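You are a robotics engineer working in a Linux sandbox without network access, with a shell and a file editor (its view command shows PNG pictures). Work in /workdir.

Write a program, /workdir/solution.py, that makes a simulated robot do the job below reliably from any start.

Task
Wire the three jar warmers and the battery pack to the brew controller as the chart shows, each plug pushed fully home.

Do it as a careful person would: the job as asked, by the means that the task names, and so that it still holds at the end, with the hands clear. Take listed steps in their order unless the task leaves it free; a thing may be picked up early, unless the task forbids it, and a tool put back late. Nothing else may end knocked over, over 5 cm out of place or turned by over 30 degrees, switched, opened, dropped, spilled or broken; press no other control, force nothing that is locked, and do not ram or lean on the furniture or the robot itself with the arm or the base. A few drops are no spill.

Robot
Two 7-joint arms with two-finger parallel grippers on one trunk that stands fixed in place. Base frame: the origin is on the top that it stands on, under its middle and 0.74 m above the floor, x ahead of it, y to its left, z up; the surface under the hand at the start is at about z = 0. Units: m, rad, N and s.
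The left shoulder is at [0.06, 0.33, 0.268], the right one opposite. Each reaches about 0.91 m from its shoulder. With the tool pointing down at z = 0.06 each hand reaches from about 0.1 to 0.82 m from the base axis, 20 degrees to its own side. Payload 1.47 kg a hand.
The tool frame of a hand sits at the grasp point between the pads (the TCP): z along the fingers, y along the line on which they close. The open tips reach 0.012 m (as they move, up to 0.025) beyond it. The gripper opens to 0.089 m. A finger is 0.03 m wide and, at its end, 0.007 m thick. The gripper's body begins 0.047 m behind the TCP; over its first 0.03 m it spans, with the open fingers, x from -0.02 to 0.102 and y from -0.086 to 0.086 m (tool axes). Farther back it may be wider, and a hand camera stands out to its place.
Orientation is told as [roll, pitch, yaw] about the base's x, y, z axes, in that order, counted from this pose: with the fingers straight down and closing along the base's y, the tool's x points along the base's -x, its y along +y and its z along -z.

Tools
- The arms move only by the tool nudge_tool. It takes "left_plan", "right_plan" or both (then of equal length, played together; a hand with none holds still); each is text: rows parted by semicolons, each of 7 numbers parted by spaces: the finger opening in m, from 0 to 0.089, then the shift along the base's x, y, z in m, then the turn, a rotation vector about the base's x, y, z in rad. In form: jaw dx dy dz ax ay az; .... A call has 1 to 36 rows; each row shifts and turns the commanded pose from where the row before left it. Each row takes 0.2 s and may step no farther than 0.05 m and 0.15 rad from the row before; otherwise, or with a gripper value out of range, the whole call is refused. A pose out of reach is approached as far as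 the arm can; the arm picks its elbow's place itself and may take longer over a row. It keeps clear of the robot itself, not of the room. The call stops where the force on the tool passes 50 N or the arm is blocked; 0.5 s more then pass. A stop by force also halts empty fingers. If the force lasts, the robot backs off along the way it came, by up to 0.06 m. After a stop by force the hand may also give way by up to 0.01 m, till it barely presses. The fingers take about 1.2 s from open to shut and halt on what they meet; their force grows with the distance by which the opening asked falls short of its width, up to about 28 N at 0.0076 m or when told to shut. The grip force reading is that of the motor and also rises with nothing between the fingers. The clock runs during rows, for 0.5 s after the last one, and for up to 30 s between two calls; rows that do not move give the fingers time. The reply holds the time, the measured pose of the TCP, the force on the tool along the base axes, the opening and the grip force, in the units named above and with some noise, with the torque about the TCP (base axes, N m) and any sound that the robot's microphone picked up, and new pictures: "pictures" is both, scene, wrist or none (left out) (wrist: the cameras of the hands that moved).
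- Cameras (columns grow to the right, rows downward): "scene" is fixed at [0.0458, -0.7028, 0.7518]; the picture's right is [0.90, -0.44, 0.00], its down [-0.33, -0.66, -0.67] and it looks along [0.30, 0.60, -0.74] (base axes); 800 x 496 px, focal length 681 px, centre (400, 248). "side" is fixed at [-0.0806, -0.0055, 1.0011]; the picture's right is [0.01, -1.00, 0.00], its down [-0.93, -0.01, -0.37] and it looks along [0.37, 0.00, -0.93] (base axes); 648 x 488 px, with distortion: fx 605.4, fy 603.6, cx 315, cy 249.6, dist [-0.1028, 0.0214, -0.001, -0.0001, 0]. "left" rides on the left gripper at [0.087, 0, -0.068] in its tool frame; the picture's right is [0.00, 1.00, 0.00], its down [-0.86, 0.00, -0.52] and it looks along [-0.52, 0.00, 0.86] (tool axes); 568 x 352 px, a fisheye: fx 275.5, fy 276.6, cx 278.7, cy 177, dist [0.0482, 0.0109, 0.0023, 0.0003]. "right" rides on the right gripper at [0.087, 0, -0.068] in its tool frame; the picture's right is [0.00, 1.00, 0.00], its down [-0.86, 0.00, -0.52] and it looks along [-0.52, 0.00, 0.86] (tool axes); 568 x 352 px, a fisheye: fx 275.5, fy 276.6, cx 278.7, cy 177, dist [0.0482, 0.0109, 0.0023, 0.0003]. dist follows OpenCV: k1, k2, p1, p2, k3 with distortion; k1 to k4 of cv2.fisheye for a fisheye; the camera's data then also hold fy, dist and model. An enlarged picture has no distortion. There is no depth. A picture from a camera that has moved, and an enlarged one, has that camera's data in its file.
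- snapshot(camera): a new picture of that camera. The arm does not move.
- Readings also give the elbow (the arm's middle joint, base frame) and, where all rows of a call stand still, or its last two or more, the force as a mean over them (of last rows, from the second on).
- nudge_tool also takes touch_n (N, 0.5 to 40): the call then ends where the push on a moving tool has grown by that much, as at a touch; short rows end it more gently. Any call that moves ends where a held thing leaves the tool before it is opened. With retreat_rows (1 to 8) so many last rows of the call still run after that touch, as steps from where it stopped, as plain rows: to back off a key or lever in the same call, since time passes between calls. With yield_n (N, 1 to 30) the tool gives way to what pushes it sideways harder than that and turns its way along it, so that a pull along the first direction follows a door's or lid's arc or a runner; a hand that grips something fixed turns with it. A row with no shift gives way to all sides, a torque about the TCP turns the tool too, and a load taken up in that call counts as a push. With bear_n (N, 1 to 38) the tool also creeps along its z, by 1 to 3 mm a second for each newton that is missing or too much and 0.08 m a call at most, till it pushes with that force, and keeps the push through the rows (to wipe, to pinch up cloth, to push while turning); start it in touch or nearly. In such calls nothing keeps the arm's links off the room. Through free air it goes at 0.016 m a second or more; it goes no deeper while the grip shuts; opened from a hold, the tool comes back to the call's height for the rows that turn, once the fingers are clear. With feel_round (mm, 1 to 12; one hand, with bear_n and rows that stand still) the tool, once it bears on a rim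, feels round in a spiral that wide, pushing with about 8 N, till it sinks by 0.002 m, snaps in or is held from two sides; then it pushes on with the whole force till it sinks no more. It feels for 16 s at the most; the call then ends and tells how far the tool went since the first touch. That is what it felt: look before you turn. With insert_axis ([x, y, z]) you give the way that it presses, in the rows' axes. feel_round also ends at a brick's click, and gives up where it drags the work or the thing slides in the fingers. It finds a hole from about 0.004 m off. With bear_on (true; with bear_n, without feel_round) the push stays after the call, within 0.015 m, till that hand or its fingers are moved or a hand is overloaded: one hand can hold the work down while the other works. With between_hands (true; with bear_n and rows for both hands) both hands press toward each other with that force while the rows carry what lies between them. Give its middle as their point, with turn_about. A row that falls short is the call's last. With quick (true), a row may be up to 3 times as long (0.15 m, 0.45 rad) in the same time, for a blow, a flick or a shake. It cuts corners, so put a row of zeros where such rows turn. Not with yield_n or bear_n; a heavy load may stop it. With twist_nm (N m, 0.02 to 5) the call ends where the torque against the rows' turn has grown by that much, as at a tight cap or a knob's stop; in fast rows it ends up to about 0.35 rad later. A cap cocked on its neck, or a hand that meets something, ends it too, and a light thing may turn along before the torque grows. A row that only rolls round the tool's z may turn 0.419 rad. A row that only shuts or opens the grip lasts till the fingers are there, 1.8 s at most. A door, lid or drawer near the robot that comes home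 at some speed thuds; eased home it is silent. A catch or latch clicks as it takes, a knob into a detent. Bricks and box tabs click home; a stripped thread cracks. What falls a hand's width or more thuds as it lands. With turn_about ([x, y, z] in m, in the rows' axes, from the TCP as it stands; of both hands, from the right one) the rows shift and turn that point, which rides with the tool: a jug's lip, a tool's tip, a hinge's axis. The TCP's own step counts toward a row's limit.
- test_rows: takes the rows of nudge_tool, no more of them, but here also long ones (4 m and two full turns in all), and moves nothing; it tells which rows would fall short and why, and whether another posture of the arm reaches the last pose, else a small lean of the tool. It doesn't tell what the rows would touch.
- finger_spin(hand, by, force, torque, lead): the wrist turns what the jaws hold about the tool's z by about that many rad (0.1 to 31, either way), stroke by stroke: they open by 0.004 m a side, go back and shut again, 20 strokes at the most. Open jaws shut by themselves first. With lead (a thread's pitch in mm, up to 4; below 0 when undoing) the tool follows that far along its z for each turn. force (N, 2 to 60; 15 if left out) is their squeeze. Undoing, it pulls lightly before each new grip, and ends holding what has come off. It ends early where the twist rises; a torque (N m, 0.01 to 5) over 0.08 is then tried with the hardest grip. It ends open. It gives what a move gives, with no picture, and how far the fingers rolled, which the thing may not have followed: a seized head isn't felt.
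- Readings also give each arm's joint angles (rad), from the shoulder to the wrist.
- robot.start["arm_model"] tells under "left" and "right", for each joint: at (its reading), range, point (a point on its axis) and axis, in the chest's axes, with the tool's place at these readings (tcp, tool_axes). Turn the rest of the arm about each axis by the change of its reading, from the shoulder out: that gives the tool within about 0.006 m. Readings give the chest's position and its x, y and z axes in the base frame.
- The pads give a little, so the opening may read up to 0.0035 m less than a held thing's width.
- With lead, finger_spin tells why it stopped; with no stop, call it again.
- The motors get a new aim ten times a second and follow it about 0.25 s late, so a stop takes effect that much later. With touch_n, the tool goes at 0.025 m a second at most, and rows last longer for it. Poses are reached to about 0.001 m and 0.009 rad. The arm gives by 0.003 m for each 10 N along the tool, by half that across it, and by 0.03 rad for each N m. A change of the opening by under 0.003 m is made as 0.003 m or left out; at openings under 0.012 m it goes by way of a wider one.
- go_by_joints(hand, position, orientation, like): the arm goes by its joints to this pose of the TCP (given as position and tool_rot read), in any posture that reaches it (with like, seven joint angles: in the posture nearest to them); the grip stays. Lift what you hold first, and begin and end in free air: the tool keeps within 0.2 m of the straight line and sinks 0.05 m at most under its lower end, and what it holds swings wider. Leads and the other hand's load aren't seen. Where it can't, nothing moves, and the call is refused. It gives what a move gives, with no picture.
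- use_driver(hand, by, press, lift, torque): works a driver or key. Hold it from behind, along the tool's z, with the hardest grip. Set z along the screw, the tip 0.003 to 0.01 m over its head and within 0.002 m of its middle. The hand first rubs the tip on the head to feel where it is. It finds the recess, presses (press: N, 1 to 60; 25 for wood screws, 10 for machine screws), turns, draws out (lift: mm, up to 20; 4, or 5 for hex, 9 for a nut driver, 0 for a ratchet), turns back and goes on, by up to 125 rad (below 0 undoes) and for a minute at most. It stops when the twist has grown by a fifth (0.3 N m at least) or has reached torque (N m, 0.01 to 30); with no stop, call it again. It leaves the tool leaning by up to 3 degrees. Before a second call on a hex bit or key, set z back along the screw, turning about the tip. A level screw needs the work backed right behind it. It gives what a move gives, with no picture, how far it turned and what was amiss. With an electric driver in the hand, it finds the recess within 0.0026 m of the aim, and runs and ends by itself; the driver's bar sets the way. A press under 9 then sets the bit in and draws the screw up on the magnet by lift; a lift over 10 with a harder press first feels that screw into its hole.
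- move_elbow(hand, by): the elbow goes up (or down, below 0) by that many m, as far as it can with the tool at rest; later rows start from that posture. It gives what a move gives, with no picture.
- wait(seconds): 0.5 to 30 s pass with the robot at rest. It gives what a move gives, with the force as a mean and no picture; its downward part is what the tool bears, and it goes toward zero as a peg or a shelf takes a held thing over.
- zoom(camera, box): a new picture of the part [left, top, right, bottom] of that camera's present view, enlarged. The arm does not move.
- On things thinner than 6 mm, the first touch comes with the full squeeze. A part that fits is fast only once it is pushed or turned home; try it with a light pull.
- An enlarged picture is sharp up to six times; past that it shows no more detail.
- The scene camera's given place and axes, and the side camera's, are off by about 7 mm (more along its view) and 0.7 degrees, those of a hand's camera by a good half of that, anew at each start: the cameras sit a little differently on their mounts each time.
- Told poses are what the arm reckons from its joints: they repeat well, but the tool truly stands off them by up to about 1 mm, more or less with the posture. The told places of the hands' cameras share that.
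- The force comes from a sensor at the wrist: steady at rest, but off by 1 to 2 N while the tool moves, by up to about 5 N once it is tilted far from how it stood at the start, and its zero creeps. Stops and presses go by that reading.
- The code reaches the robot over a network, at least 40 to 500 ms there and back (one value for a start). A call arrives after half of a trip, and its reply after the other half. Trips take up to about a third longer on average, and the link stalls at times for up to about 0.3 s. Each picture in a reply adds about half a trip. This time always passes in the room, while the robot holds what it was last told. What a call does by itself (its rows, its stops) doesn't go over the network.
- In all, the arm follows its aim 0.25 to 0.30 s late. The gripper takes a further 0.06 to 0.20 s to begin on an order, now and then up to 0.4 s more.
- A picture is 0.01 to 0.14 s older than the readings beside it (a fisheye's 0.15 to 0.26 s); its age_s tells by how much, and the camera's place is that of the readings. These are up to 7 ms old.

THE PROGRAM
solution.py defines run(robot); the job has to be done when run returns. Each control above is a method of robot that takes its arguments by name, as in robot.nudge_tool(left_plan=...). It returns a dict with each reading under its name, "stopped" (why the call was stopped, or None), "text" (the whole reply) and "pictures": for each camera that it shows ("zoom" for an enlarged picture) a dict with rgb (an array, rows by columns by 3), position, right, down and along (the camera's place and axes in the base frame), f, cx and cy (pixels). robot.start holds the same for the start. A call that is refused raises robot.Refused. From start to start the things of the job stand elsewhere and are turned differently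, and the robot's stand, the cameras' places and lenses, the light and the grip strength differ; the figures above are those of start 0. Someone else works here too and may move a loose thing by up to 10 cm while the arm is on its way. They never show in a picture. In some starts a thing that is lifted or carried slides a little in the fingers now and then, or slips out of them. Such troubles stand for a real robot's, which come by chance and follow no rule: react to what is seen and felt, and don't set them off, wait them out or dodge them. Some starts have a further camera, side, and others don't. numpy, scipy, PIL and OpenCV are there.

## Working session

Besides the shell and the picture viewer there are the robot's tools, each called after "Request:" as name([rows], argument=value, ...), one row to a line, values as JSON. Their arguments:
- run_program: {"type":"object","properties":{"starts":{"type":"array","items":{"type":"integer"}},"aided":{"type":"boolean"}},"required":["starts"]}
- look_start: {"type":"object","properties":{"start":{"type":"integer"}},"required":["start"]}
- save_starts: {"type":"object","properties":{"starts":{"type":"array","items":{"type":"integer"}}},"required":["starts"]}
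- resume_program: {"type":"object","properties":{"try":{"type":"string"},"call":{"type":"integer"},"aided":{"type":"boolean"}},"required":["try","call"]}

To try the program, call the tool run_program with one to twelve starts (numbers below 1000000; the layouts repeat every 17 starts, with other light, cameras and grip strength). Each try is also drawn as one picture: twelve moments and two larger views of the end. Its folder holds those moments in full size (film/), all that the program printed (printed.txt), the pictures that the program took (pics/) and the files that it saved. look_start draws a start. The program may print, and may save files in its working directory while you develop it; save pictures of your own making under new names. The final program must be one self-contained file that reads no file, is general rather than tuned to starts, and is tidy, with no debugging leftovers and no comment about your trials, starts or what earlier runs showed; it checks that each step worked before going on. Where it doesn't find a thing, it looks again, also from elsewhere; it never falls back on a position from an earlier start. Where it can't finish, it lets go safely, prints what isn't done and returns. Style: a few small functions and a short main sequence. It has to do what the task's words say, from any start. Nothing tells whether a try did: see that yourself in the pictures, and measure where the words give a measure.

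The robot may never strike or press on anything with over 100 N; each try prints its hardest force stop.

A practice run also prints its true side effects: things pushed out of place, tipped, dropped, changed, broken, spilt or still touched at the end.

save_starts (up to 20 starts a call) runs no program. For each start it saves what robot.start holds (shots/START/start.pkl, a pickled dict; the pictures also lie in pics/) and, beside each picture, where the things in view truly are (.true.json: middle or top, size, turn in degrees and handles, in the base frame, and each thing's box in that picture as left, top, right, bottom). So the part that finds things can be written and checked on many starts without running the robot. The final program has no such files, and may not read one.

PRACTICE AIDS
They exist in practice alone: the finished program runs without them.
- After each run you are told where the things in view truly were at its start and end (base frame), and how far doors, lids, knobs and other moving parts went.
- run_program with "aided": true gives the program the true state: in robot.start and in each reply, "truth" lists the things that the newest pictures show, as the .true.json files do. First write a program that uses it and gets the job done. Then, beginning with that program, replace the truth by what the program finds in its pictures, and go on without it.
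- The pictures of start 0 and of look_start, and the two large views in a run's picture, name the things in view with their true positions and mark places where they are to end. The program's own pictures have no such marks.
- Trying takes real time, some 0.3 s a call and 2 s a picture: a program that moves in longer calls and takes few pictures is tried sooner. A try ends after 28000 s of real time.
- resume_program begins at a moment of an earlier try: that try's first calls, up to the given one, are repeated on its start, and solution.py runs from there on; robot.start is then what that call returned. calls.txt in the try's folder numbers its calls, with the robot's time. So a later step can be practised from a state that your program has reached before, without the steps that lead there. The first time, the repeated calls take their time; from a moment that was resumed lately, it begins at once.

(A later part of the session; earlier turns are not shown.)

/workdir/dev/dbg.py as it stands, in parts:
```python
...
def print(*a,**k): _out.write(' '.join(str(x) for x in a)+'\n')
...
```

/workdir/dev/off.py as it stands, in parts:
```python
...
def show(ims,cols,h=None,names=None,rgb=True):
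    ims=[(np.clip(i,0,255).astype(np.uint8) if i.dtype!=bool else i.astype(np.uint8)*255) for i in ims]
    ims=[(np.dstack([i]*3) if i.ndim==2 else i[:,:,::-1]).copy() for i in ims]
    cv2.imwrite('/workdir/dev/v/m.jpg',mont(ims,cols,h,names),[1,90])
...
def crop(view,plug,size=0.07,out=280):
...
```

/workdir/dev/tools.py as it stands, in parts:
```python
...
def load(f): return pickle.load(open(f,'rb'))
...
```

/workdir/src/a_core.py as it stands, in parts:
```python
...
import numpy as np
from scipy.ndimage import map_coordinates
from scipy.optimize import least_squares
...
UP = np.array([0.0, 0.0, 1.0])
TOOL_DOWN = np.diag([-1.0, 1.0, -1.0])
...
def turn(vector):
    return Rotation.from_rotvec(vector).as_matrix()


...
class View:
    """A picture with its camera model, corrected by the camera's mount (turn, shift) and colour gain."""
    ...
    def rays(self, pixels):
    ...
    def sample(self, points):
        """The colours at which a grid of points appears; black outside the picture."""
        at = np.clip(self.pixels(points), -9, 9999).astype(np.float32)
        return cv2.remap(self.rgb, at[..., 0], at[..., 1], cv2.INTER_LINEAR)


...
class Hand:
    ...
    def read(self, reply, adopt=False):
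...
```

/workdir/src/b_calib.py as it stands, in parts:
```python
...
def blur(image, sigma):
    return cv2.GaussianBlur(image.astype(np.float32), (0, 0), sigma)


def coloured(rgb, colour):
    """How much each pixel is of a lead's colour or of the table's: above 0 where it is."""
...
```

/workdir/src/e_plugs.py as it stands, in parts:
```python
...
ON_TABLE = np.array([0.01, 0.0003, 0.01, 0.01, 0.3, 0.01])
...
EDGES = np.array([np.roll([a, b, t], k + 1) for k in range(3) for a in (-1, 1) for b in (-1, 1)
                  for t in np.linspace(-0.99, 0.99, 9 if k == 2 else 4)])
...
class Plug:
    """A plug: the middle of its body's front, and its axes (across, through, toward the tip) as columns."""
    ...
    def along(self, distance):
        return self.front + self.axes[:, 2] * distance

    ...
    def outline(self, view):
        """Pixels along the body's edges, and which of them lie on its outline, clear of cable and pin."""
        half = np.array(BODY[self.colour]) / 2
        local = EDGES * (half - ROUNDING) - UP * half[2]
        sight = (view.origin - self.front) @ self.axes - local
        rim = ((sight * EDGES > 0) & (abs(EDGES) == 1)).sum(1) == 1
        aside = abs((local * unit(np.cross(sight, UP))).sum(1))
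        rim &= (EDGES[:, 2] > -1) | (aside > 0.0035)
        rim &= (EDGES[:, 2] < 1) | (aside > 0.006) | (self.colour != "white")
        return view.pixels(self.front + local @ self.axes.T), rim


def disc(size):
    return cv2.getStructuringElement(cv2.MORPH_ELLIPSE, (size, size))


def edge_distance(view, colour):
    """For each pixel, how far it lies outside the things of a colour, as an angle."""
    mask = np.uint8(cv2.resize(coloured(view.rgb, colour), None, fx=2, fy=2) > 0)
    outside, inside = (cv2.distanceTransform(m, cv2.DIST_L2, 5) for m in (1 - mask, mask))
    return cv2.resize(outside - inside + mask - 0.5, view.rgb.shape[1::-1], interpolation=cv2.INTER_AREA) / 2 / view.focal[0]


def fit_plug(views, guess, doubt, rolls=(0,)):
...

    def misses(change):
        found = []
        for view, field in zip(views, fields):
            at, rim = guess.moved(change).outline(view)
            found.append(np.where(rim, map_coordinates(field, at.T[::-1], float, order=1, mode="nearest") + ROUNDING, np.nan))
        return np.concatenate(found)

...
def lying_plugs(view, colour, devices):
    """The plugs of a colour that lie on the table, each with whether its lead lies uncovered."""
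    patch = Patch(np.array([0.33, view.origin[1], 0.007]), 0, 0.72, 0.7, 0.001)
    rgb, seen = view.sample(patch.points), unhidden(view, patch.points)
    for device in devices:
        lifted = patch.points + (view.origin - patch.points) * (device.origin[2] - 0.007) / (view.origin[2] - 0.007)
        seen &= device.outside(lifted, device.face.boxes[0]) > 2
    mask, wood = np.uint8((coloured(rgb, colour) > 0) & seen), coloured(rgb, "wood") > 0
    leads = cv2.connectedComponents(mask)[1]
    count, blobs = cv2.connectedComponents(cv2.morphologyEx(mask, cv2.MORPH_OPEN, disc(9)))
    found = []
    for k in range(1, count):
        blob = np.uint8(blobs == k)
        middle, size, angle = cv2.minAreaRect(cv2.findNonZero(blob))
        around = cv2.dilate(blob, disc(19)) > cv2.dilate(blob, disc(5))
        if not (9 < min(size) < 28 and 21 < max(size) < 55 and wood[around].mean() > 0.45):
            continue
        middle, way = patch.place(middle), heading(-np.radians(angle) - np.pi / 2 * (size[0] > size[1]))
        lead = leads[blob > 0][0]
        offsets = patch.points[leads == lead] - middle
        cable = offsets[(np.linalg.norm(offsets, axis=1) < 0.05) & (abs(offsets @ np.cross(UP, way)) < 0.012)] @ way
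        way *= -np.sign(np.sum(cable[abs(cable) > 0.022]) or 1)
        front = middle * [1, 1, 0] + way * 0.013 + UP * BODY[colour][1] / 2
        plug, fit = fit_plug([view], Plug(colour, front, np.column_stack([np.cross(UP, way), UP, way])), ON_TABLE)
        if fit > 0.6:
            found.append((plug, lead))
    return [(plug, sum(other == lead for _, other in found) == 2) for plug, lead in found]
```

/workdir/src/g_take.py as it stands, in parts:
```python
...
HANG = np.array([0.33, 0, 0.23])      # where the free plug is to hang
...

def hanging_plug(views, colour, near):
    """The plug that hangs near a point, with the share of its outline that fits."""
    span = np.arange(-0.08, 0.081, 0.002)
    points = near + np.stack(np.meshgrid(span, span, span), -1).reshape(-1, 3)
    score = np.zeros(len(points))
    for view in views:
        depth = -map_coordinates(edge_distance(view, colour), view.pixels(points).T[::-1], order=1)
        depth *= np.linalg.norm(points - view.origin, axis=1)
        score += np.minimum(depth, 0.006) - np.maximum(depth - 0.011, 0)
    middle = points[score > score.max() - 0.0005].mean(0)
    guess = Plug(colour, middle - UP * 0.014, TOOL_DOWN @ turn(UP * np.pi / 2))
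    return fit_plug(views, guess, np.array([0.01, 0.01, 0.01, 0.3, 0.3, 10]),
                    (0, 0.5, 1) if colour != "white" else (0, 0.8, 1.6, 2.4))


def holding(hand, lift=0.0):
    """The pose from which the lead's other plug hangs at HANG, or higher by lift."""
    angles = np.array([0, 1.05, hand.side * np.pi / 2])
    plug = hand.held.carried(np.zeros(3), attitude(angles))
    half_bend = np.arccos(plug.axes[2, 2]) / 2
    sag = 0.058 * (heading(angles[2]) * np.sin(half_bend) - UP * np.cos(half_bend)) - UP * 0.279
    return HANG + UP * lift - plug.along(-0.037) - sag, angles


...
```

```bash
cd /workdir && cat dev/off.py dev/mont.py dev/lg.py dev/two.py dev/t3.py dev/kin.py; ls runs/016_start0 runs/016_start0/pics runs/016_start0/film; ls runs/015_start0
```

```text
import sys,glob,json,os,time,pickle
sys.path.insert(0,'/workdir/dev')
from mont import mont
for f in sorted(glob.glob('/workdir/src/*.py')): exec(compile(open(f).read(),f,'exec'))
np.set_printoptions(precision=4,suppress=True,linewidth=200)
def pic(f):
    f=f.replace('.png','').replace('.json','')
    d=json.load(open(f+'.json')); d={k:(np.array(v) if isinstance(v,list) else v) for k,v in d.items()}
    d['rgb']=cv2.imread(f+'.png')[:,:,::-1].copy(); return d
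def zooms(run): return [pic(f) for f in sorted(glob.glob(f'/workdir/runs/{run}*/pics/*_zoom.png'))]
def show(ims,cols,h=None,names=None,rgb=True):
    ims=[(np.clip(i,0,255).astype(np.uint8) if i.dtype!=bool else i.astype(np.uint8)*255) for i in ims]
    ims=[(np.dstack([i]*3) if i.ndim==2 else i[:,:,::-1]).copy() for i in ims]
    cv2.imwrite('/workdir/dev/v/m.jpg',mont(ims,cols,h,names),[1,90])
def draw(view,plug,im=None,col=(255,255,0),k=1):
    im=np.clip(view.rgb,0,255).astype(np.uint8) if im is None else im
    at,rim=plug.outline(view)
    for p in at[rim]: cv2.circle(im,tuple(np.round((p+0.5)*k-0.5).astype(int).tolist()),1,col,-1)
    a,b=[tuple(np.round((view.pixels(plug.along(d))+0.5)*k-0.5).astype(int).tolist()) for d in (0,PIN[plug.colour])]
    cv2.line(im,a,b,(0,255,0),1); return im
def crop(view,plug,size=0.07,out=280):
    c=view.pixels(plug.along(-0.012)); h=size/2*view.focal[0]/np.linalg.norm(plug.front-view.origin); k=out/2/h
    im=cv2.warpAffine(np.clip(view.rgb,0,255).astype(np.uint8),np.array([[k,0,out/2-k*c[0]],[0,k,out/2-k*c[1]]]),(out,out),flags=cv2.INTER_CUBIC)
    at,rim=plug.outline(view)
    T=lambda p: tuple(np.round((p-c)*k+out/2).astype(int).tolist())
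    for p in at[rim]: cv2.circle(im,T(p),1,(255,255,0),-1)
    cv2.line(im,T(view.pixels(plug.front)),T(view.pixels(plug.along(PIN[plug.colour]))),(0,255,0),1)
    return im

def run7(s):
    own=np.array([0,1,0,0,0,0,1,1,0,1,0,1]); M=pickle.load(open('/workdir/dev/mounts7.pkl','rb'))[s]
    z=zooms(f'007_start{s}')
    va=[View(p,M[o]) for p,o in zip(z,own)]
    G=[balance([v for i,v in enumerate(va) if own[i]==h and i not in(4,5)]) for h in (0,1)]
    return [View(p,M[o],G[o]) for p,o in zip(z,own)],G
def run9(s,name='009'):
    S=pickle.load(open(f'/workdir/runs/{name}_start{s}/survey.pkl','rb')); z=zooms(f'{name}_start{s}')
    own=[0,1]*6+[0]*(len(z)-16)+[0,1,0,1]
    ds=[Device(f,*d) for f,d in zip((CONTROLLER,BATTERY,WARMER,WARMER,WARMER),S['devices'])]
    return [View(p,S['mounts'][o],S['gains'][o]) for p,o in zip(z,own)],ds,S
import sys,cv2,numpy as np
def mont(ims,cols,h=None,names=None):
    out=[]
    for i,im in enumerate(ims):
        if h: im=cv2.resize(im,(int(im.shape[1]*h/im.shape[0]),h),interpolation=cv2.INTER_AREA if h<im.shape[0] else cv2.INTER_CUBIC)
        im=im.copy()
        if names: cv2.putText(im,str(names[i]),(4,16),0,0.5,(0,255,255),1)
        out.append(im)
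    H=max(i.shape[0] for i in out); W=max(i.shape[1] for i in out)
    rows=(len(out)+cols-1)//cols
    m=np.zeros((H*rows,W*cols,3),np.uint8)
    for i,im in enumerate(out):
        if im.ndim==2: im=np.dstack([im]*3)
        m[i//cols*H:i//cols*H+im.shape[0],i%cols*W:i%cols*W+im.shape[1]]=im
    return m
if __name__=='__main__':
    cols=int(sys.argv[1]); h=int(sys.argv[2]); fs=sys.argv[3:]
    cv2.imwrite('/workdir/dev/v/m.jpg',mont([cv2.imread(f) for f in fs],cols,h or None,[f.split('/')[-1][:-4] for f in fs]),[1,90])
import sys,re
run=sys.argv[1]; a=int(sys.argv[2]) if len(sys.argv)>2 else 0; b=int(sys.argv[3]) if len(sys.argv)>3 else 9999
n=0
for l in open(f'/workdir/runs/{run}/log.txt'):
    m=re.match(r'  \[(\d+)\]',l)
    if m: n=int(m[1])
    if not a<=n<=b or re.search(r'\] (zoom|snapshot|test_rows: every)',l): continue
    l=re.sub(r"'stops so far[^']*',? ?",'',l); l=re.sub(r"\{'hand'.*?\}",'',l)
    l=re.sub(r' q\[.*?\]','',l); l=re.sub(r'(?<![0-9])0\.','.',l.replace('nudge_tool ','')).replace(', ',',').replace('the commanded pose is now the measured one','')
    print(l.rstrip()[:330])
from kin import Kin
from off import *
KIN={1:Kin('left'),-1:Kin('right')}
def spheres(side,q,jaw):
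    p,R,P,A=KIN[side].fk(q); S=[]
    def seg(a,b,r,n,name):
        for t in np.linspace(0,1,n): S.append((*(a+(b-a)*t),r,name))
    T=lambda *v:p+R@np.array(v)
    for s in(-1,1):
        seg(T(0,s*(jaw/2+0.003),0.014),T(0,s*(jaw/2+0.012),-0.02),0.013,4,0)
        seg(T(0,s*(jaw/2+0.012),-0.02),T(0,s*(0.04+0.38*jaw),-0.043),0.013,3,0)
        seg(T(0.004,s*0.027,-0.07),T(0,s*0.015,-0.14),0.03,4,1)
    seg(T(0,0,-0.11),T(0,0,-0.247),0.04,6,1)
    seg(T(0.089,0,-0.08),T(0.089,0,-0.08),0.02,1,2); seg(T(0.07,0,-0.098),T(0.04,0,-0.12),0.01,3,2); seg(T(-0.04,0,-0.093),T(-0.04,0,-0.106),0.019,2,2)
    seg(T(0,0,-0.247),P[4],0.052,3,3); seg(P[4]-A[5]*0.04,P[4]+A[5]*0.04,0.045,3,3)
    seg(P[4],P[3],0.05,10,4); seg(P[3],P[0],0.06,8,5)
    return np.array(S)
NM=['finger','hand','camera','wrist','fore','upper']
class Two:
    def __init__(s):
        s.pose={}; s.q={}; s.jaw={1:0.013,-1:0.013}; s.posts=[]
        for d in(1,-1):
            s.pose[d]=(np.array([0.33,0.3*d,0.36]),UP*d*np.pi/2)
            s.q[d],ok=KIN[d].ik(s.pose[d][0],attitude(s.pose[d][1]),np.array([0.1,-0.7,0,2.3,0,1.55,-1.45])); assert ok
    def move(s,name,goals,n=14,quiet=False):
        worst=(9,);fail=[];far=0;sing=9;room=9
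        for t in np.linspace(0,1,n+1)[1:]:
            at={d:s.pose[d][0] for d in(1,-1)}
            for d,(p,a) in goals.items():
                pp=s.pose[d][0]+t*(np.array(p)-s.pose[d][0]); aa=s.pose[d][1]+t*(np.array(a)-s.pose[d][1]); at[d]=pp
                s.q[d],ok=KIN[d].ik(pp,attitude(aa),s.q[d]); sing=min(sing,abs(s.q[d][5]))
                if not ok: fail.append((d,round(t,2)))
            a,b=spheres(1,s.q[1],s.jaw[1]),spheres(-1,s.q[-1],s.jaw[-1])
            D=np.linalg.norm(a[:,None,:3]-b[None,:,:3],axis=2)-a[:,None,3]-b[None,:,3]; i,j=np.unravel_index(D.argmin(),D.shape)
            worst=min(worst,(round(D.min(),3),round(t,2),NM[int(a[i,4])],NM[int(b[j,4])])); far=max(far,np.linalg.norm(at[1]-at[-1]))
            ab=np.vstack([a,b]); room=min(room,(np.hypot(ab[:,0],ab[:,1])-ab[:,3]-0.04).min())
        for d,(p,a) in goals.items(): s.pose[d]=(np.array(p,float),np.array(a,float))
        if not quiet: print(f'{name:12s} gap {float(worst[0]):.3f} at {float(worst[1])} L{worst[2]} R{worst[3]} apart {far:.3f} q6 {sing:.2f} pole {room:.3f}',fail[:3] or '',[s.q[d].round(1).tolist() for d in goals])
        return worst[0],fail,far,sing
from two import *
H=np.array([0.33,0,0.22]); LEAN=0.44
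def hold(s,off,drop,lift=0): return H+[0,-off*s,drop+lift],[0,1.05,s*np.pi/2]
def aside(s): return H+[0.04,0.13*s,0.17],[0,1.05,s*np.pi/2]
for s in(1,):
    T=Two(); print('picker',s)
    T.move('lift',{s:([0.33,0.15*s,0.55],[0,0.5,s*np.pi/2])})
    T.move('present',{s:hold(s,0.045,0.35,0.07)})
    T.jaw[-s]=0.089; c=-s
    near=H+UP*0.014
    Y=(-0.65,0.2)
    for yaw in Y: T.move('view',{c:camera_over(near-heading(yaw*c)*0.19+UP*0.08,near-UP*0.03,yaw*c)})
    T.move('lower',{s:hold(s,0.045,0.35)})
    for yaw in Y[:1]: T.move('view',{c:camera_over(near-heading(yaw*c)*0.19+UP*0.08,near-UP*0.03,yaw*c)})
    T.jaw[c]=0.045
    for yaw in(-0.4,0.4): T.move('catch',{c:(H+[-0.008,0,0.032],[0,-0.52,yaw])})
    T.jaw[c]=0.013
    T.move('aside',{s:aside(s)})
    T.move('swap',{c:aside(c),s:(H+[-0.01,0,0.11],[0,-0.5,0])})
    T.move('up',{c:hold(c,0.065,0.315,0.07)})
    T.jaw[s]=0.089
    for yaw in Y: T.move('view',{s:camera_over(near-heading(yaw*s)*0.19+UP*0.08,near-UP*0.03,yaw*s)})
    T.move('lower',{c:hold(c,0.065,0.315)})
    for yaw in Y[:1]: T.move('view',{s:camera_over(near-heading(yaw*s)*0.19+UP*0.08,near-UP*0.03,yaw*s)})
    T.jaw[s]=0.045
    for yaw in(-0.4,0.4): T.move('catch',{s:(H+[-0.008,0,0.032],[0,-0.52,yaw])})
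    T.jaw[s]=0.013
    T.move('aside',{c:aside(c)})
    T.move('side2',{d:(H+[0.0,0.115*d,0.05],[0,-LEAN,0]) for d in(1,-1)})
from tools import *
st=load('/workdir/shots/0/start.pkl')
class Kin:
    def __init__(s,side):
        m=st['arm_model'][side]; s.at=np.array(m['at']); s.lim=np.array(m['range']); s.pt=np.array(m['point'])+[0,0,0.268]
        s.ax=np.array(m['axis']); s.ax/=np.linalg.norm(s.ax,axis=1,keepdims=True)
        s.tcp=np.array(m['tcp'])+[0,0,0.268]; s.R0=Rot.from_matrix(np.array(m['tool_axes']).T).as_matrix()
    def fk(s,q):
        R=np.eye(3); t=np.zeros(3); P=[];A=[]
        Qs=Rot.from_rotvec(s.ax*(q-s.at)[:,None]).as_matrix()
        for i in range(7):
            P.append(R@s.pt[i]+t); A.append(R@s.ax[i])
            Q=Qs[i]; t=t+R@(s.pt[i]-Q@s.pt[i]); R=R@Q
        return R@s.tcp+t,R@s.R0,np.array(P),np.array(A)
    def ik(s,p,R,q,n=60):
        q=q.copy()
        for _ in range(n):
            p1,R1,P,A=s.fk(q)
            e=np.r_[p-p1,0.3*Rot.from_matrix(R@R1.T).as_rotvec()]
            if np.linalg.norm(e)<2e-4: return q,True
            J=np.r_[np.cross(A,p1-P).T,0.3*A.T]
            dq=J.T@np.linalg.solve(J@J.T+1e-4*np.eye(6),e)
            q=np.clip(q+dq*min(1,0.4/np.abs(dq).max()),s.lim[:,0],s.lim[:,1])
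        return q,False
def frame(d,u,a):
    d=np.array(d,float);u=np.array(u,float)
    x=d*np.sin(a)+u*np.cos(a); z=d*np.cos(a)-u*np.sin(a)
    return np.c_[x,np.cross(z,x),z]
def up(az,a=30): return frame([0,0,-1],[np.cos(np.radians(az)),np.sin(np.radians(az)),0],np.radians(a))
runs/016_start0:
calls.txt
film
film.png
hang_43.pkl
log.txt
pics
printed.txt
solution.py
survey.pkl

runs/016_start0/film:
00_0s.png
01_7s.png
02_21s.png
03_26s.png
04_48s.png
05_54s.png
06_65s.png
07_71s.png
08_85s.png
09_93s.png
10_104s.png
11_105s.png

runs/016_start0/pics:
000_left.json
000_left.png
000_right.json
000_right.png
000_scene.json
000_scene.png
000_side.json
000_side.png
007_zoom.json
007_zoom.png
008_zoom.json
008_zoom.png
011_zoom.json
011_zoom.png
012_zoom.json
012_zoom.png
014_zoom.json
014_zoom.png
015_zoom.json
015_zoom.png
018_zoom.json
018_zoom.png
019_zoom.json
019_zoom.png
022_zoom.json
022_zoom.png
023_zoom.json
023_zoom.png
025_zoom.json
025_zoom.png
026_zoom.json
026_zoom.png
031_zoom.json
031_zoom.png
034_zoom.json
034_zoom.png
047_zoom.json
047_zoom.png
049_zoom.json
049_zoom.png
055_zoom.json
055_zoom.png
058_zoom.json
058_zoom.png
calls.txt
film
film.png
hang_114.pkl
hang_23.pkl
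hang_44.pkl
hang_93.pkl
log.txt
pics
printed.txt
solution.py
```

```bash
cd /workdir && cat > dev/t5.py <<'EOF'
from off import *
ims=[];names=[]
for f in sorted(glob.glob('/workdir/runs/016_*/hang_*.pkl')):
    H=pickle.load(open(f,'rb'))
    for b,v in zip(H['backs'],H['views']):
        B,V=View(b,H['mount'],H['gain']),View(v,H['mount'],H['gain'])
        ims+=[B.rgb,V.rgb]; names+=[f.split('/')[-2][-7:]]*2
print(ims[0].shape)
show(ims,4,330,names)
EOF
cd dev && python t5.py
```

```text
(568, 568, 3)
```

View /workdir/dev/v/m.jpg

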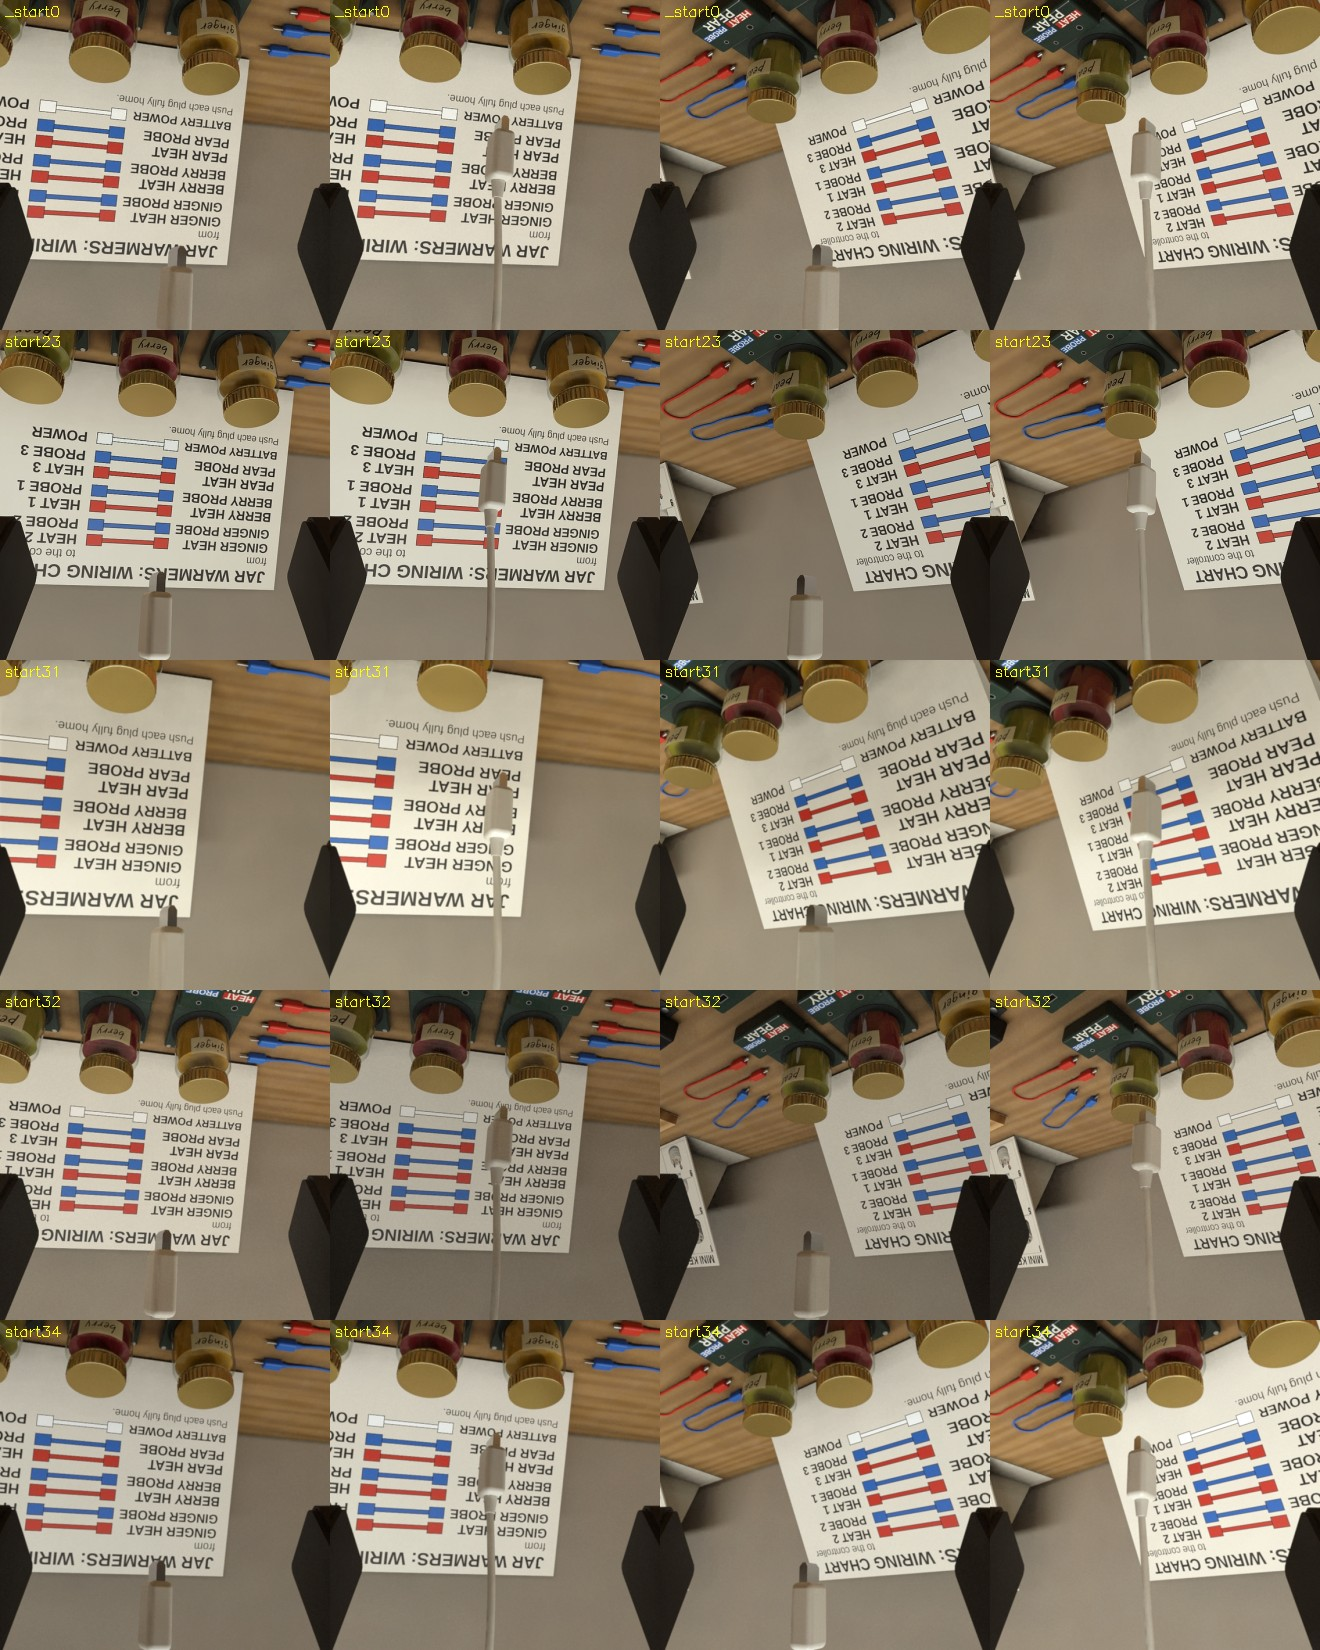

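```bash
cd /workdir && cat > dev/t5.py <<'EOF'
from off import *
def change(view, back, depth=0.35):
    h,w=view.rgb.shape[:2]
    px=np.dstack(np.meshgrid(np.arange(w),np.arange(h)))
    old=back.sample(view.origin+view.rays(px)*depth)
    a,b=np.log(blur(view.rgb,1.2)+10),np.log(blur(old,1.2)+10)
    d=a-b; d-=np.median(d,(0,1))
    g=np.hypot(*np.gradient(b.mean(-1)))
    return d,g
ims=[];names=[]
for f in sorted(glob.glob('/workdir/runs/016_*/hang_*.pkl')):
    H=pickle.load(open(f,'rb'))
    for b,v in zip(H['backs'],H['views']):
        B,V=View(b,H['mount'],H['gain']),View(v,H['mount'],H['gain'])
        d,g=change(V,B)
        print((B.origin-V.origin)*1000, Rotation.from_matrix(B.axes@V.axes.T).as_rotvec()*1000)
        s=np.s_[150:420,170:400]
        ims+=[V.rgb[s],(128+d*600)[s]]; names+=[f.split('/')[-2][-7:]]*2
show(ims,4,330,names)
EOF
cd dev && python t5.py
```

```text
[-0.0003  0.1006  0.0001] [0.0249 0.0001 0.1014]
[0.1034 0.3236 0.0911] [2.5402 0.745  2.9269]
[-0.     -0.1003  0.0002] [0.0415 0.1451 0.2111]
[-0.2973 -0.1913  0.1036] [ 6.5898 -1.7181 -0.6927]
[ 0.0995 -0.0995 -0.0006] [0.0117 0.067  0.0425]
[0.2817 0.4096 0.3548] [ 3.0032  3.2264 -0.5295]
[-0.0015 -0.1     0.0014] [0.2162 0.0451 0.2196]
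[ 0.4181  0.6844 -0.0136] [-0.7457  2.6615 -4.0603]
[0.0007 0.0007 0.0999] [ 0.1082 -0.076   0.1975]
[-0.698   0.801   0.3996] [ 0.3592 -0.1501  1.3287]
```

View /workdir/dev/v/m.jpg

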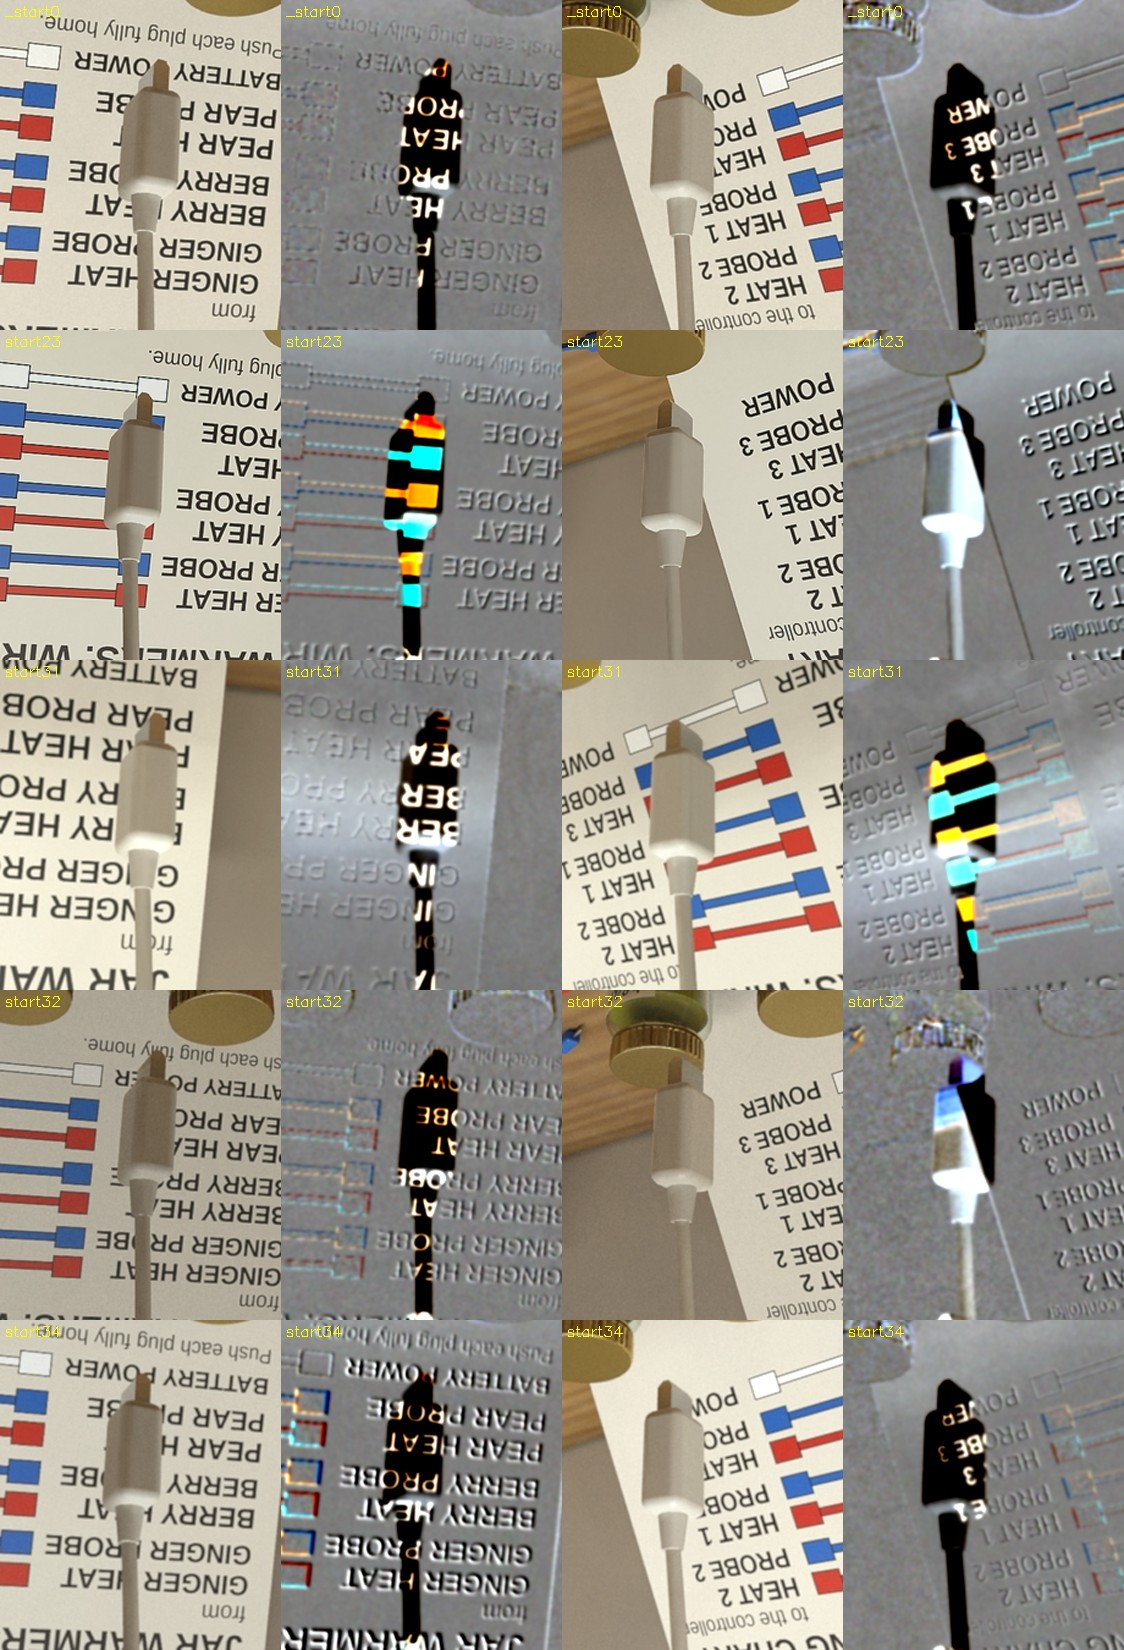

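```bash
cd /workdir && cat > dev/t5.py <<'EOF'
from off import *
from scipy.ndimage import median_filter
def changed(view, back):
    pixels=np.dstack(np.meshgrid(*map(np.arange,view.rgb.shape[1::-1])))
    new,old=(np.log(blur(rgb,1.0)+20) for rgb in (view.rgb,back.sample(view.origin+view.rays(pixels)*0.35)))
    old+=cv2.resize(median_filter((new-old)[4::8,4::8],(3,25,1)),new.shape[1::-1])
    gap=np.maximum(new-cv2.dilate(old,disc(3)),cv2.erode(old,disc(3))-new).max(-1)
    return gap
ims=[];names=[]
for f in sorted(glob.glob('/workdir/runs/01[56]_*/hang_*.pkl')):
    H=pickle.load(open(f,'rb'))
    for b,v in zip(H['backs'],H['views']):
        B,V=View(b,H['mount'],H['gain']),View(v,H['mount'],H['gain'])
        g=changed(V,B)
        m=np.uint8(g>0.03)
        m=cv2.morphologyEx(cv2.morphologyEx(cv2.morphologyEx(m,cv2.MORPH_OPEN,disc(3)),cv2.MORPH_CLOSE,disc(9)),cv2.MORPH_OPEN,disc(7))
        s=np.s_[130:440,190:380]
        ims+=[V.rgb[s],np.dstack([m*255,g*2500,g*2500])[s]]; names+=[f.split('/')[-2][-7:]]*2
show(ims,8,300,names)
EOF
cd dev && python t5.py
```

```text
(no output)
```

View /workdir/dev/v/m.jpg

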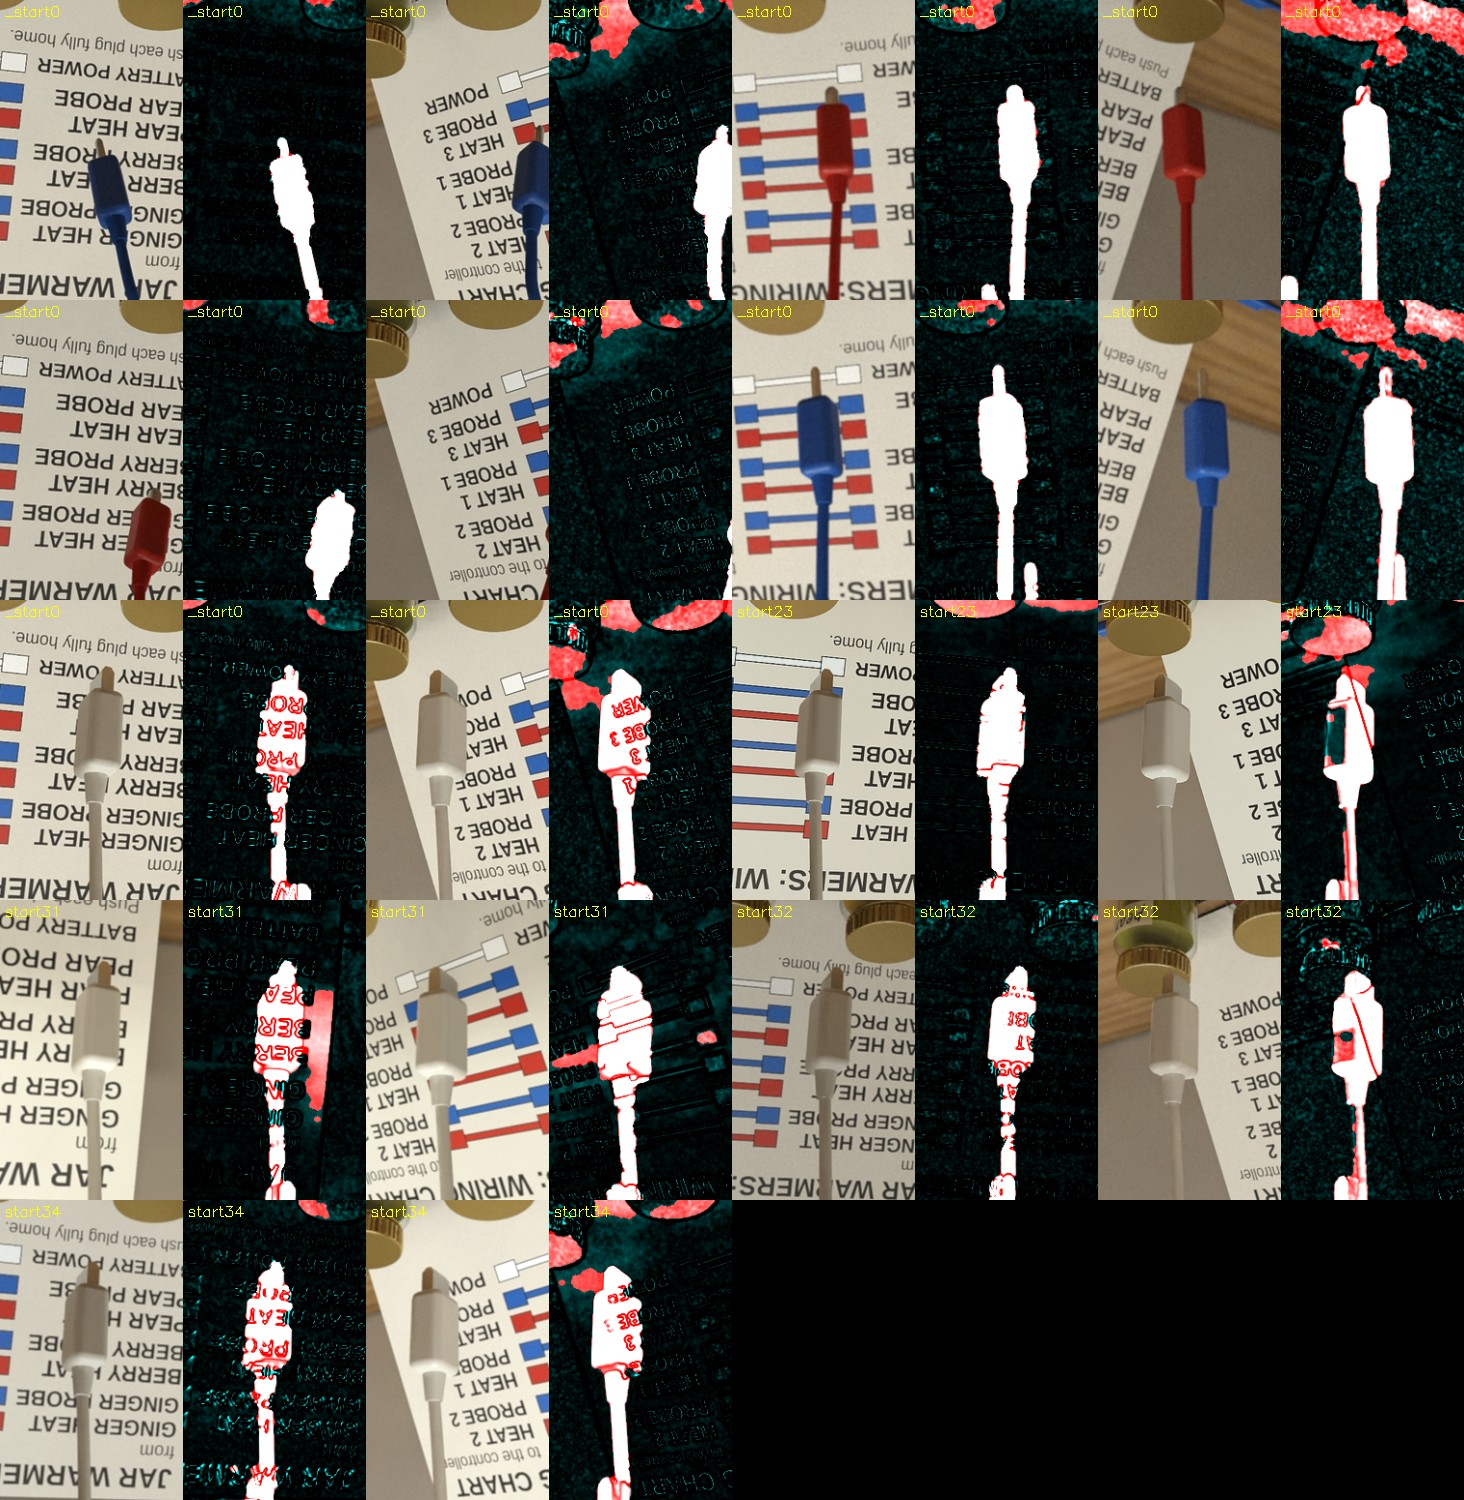

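```bash
cd /workdir && python - <<'EOF'
import re
p='src/e_plugs.py'; s=open(p).read()
s=s.replace('''        rim &= (EDGES[:, 2] < 1) | (aside > 0.006) | (self.colour != "white")
''','''        rim &= (EDGES[:, 2] < 1) | (aside > (0.006 if self.colour == "white" else 0.0025))
''')
a=s.index('def edge_distance'); b=s.index('    def misses(change):')
s=s[:a]+'''def edge_distance(view, shape):
    """For each pixel, how far it lies outside the parts where shape is above 0, as an angle."""
    mask = np.uint8(cv2.resize(shape, None, fx=2, fy=2) > 0)
    outside, inside = (cv2.distanceTransform(m, cv2.DIST_L2, 5) for m in (1 - mask, mask))
    return cv2.resize(outside - inside + mask - 0.5, shape.shape[::-1], interpolation=cv2.INTER_AREA) / 2 / view.focal[0]


def changed(view, before):
    """Above 0 where a view shows something that was not there before; light and shade count for little."""
    pixels = np.dstack(np.meshgrid(*map(np.arange, view.rgb.shape[1::-1])))
    new, old = (np.log(blur(rgb, 1) + 20) for rgb in (view.rgb, before.sample(view.origin + view.rays(pixels) * 0.35)))
    old += cv2.resize(median_filter((new - old)[4::8, 4::8], (3, 25, 1)), new.shape[1::-1])
    gap = np.maximum(new - cv2.dilate(old, disc(3)), cv2.erode(old, disc(3)) - new).max(-1)
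    for operation, size in ((cv2.MORPH_OPEN, 3), (cv2.MORPH_CLOSE, 11), (cv2.MORPH_OPEN, 7)):
        gap = cv2.morphologyEx(gap, operation, disc(size))
    return gap - 0.07


def fit_plug(views, shapes, guess, doubt, rolls=(0,)):
    """The plug pose whose outline fits the shapes in the views, and the share of the outline that does.

    doubt tells how far the guess may be off along and about each of its axes."""
    fields = [edge_distance(view, shape) * np.linalg.norm(guess.front - view.origin) for view, shape in zip(views, shapes)]

'''+s[b:]
s=s.replace('''        plug, fit = fit_plug([view], Plug(colour, front, np.column_stack([np.cross(UP, way), UP, way])), ON_TABLE)
''','''        guess = Plug(colour, front, np.column_stack([np.cross(UP, way), UP, way]))
        plug, fit = fit_plug([view], [coloured(view.rgb, colour)], guess, ON_TABLE)
''')
open(p,'w').write(s)
p='src/a_core.py'; s=open(p).read()
s=s.replace('import map_coordinates','import map_coordinates, median_filter'); open(p,'w').write(s)
p='src/g_take.py'; s=open(p).read()
a=s.index('def hanging_plug'); b=s.index('def holding')
s=s[:a]+'''def hanging_plug(views, shapes, colour, near):
    """The lowest plug that hangs near a point, with the share of its outline that fits."""
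    span = np.arange(-0.07, 0.071, 0.002)
    points = near + np.stack(np.meshgrid(span, span, span), -1).reshape(-1, 3)
    score = -0.03 * points[:, 2]
    for view, shape in zip(views, shapes):
        distance = edge_distance(view, shape)
        for rise in (-0.007, 0.007):
            depth = -map_coordinates(distance, view.pixels(points + UP * rise).T[::-1], order=1)
            depth *= np.linalg.norm(points - view.origin, axis=1)
            score += (np.minimum(depth, 0.005) - np.maximum(depth - 0.011, 0)) / 2
    guess = Plug(colour, points[score > score.max() - 0.0003].mean(0) - UP * 0.014, TOOL_DOWN @ turn(UP * np.pi / 2))
    return fit_plug(views, shapes, guess, np.array([0.01, 0.01, 0.01, 0.3, 0.3, 10]),
                    (0, 0.5, 1) if colour != "white" else (0, 0.8, 1.6, 2.4))


'''+s[b:]
open(p,'w').write(s)
EOF
cat > dev/t5.py <<'EOF'
from off import *
ims=[];names=[]
for f in sorted(glob.glob('/workdir/runs/01[56]_*/hang_*.pkl')):
    H=pickle.load(open(f,'rb'))
    B,V=([View(p,H['mount'],H['gain']) for p in H[k]] for k in('backs','views'))
    t=time.time()
    plug,fit=hanging_plug(V,[changed(v,b) for v,b in zip(V,B)],H['colour'],HANG+UP*0.014)
    print(f[-24:],H['colour'],round(fit,2),plug.along(-0.014),plug.axes[:,2],'roll',np.degrees(np.arctan2(plug.axes[1,0],plug.axes[0,0])).round(),[t for t in H['truth'] if t[0][2]<0.35 and t[0][2]>0.1],round(time.time()-t,1))
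    ims+=[crop(v,plug,out=240) for v in V]; names+=[f.split('/')[-2][-7:]]*2
show(ims,6,None,names)
EOF
cd dev && python t5.py
```

```text
/015_start0/hang_114.pkl blue 1.0 [0.3605 0.0112 0.2544] [ 0.3633 -0.0763 -0.9285] roll 25.0 [([0.361, 0.013, 0.253], 110.0, 23)] 0.7
s/015_start0/hang_23.pkl red 1.0 [0.337  0.0031 0.2423] [ 0.0006 -0.053  -0.9986] roll 73.0 [([0.338, 0.003, 0.243], -10.0, 3)] 0.6
s/015_start0/hang_44.pkl red 0.98 [0.361  0.0258 0.2697] [ 0.3957  0.2719 -0.8772] roll 88.0 [([0.361, 0.028, 0.27], 166.0, 28)] 0.7
s/015_start0/hang_93.pkl blue 1.0 [0.321  0.0007 0.2474] [-0.0196 -0.0489 -0.9986] roll 101.0 [([0.322, 0.0, 0.246], 11.0, 4)] 0.6
s/016_start0/hang_43.pkl white 0.83 [ 0.319  -0.0014  0.2484] [ 0.0247 -0.0296 -0.9993] roll -8.0 [] 0.8
/016_start23/hang_43.pkl white 0.88 [ 0.3246 -0.004   0.2483] [ 0.0155 -0.0165 -0.9997] roll 148.0 [] 0.7
/016_start31/hang_43.pkl white 0.81 [ 0.3218 -0.0021  0.246 ] [-0.0151  0.0681 -0.9976] roll 34.0 [] 0.8
/016_start32/hang_43.pkl white 0.65 [ 0.3263 -0.0015  0.245 ] [-0.0322  0.0093 -0.9994] roll 146.0 [] 0.7
/016_start34/hang_43.pkl white 0.68 [ 0.3198 -0.0044  0.2428] [ 0.1562  0.0385 -0.987 ] roll -15.0 [] 0.7
```

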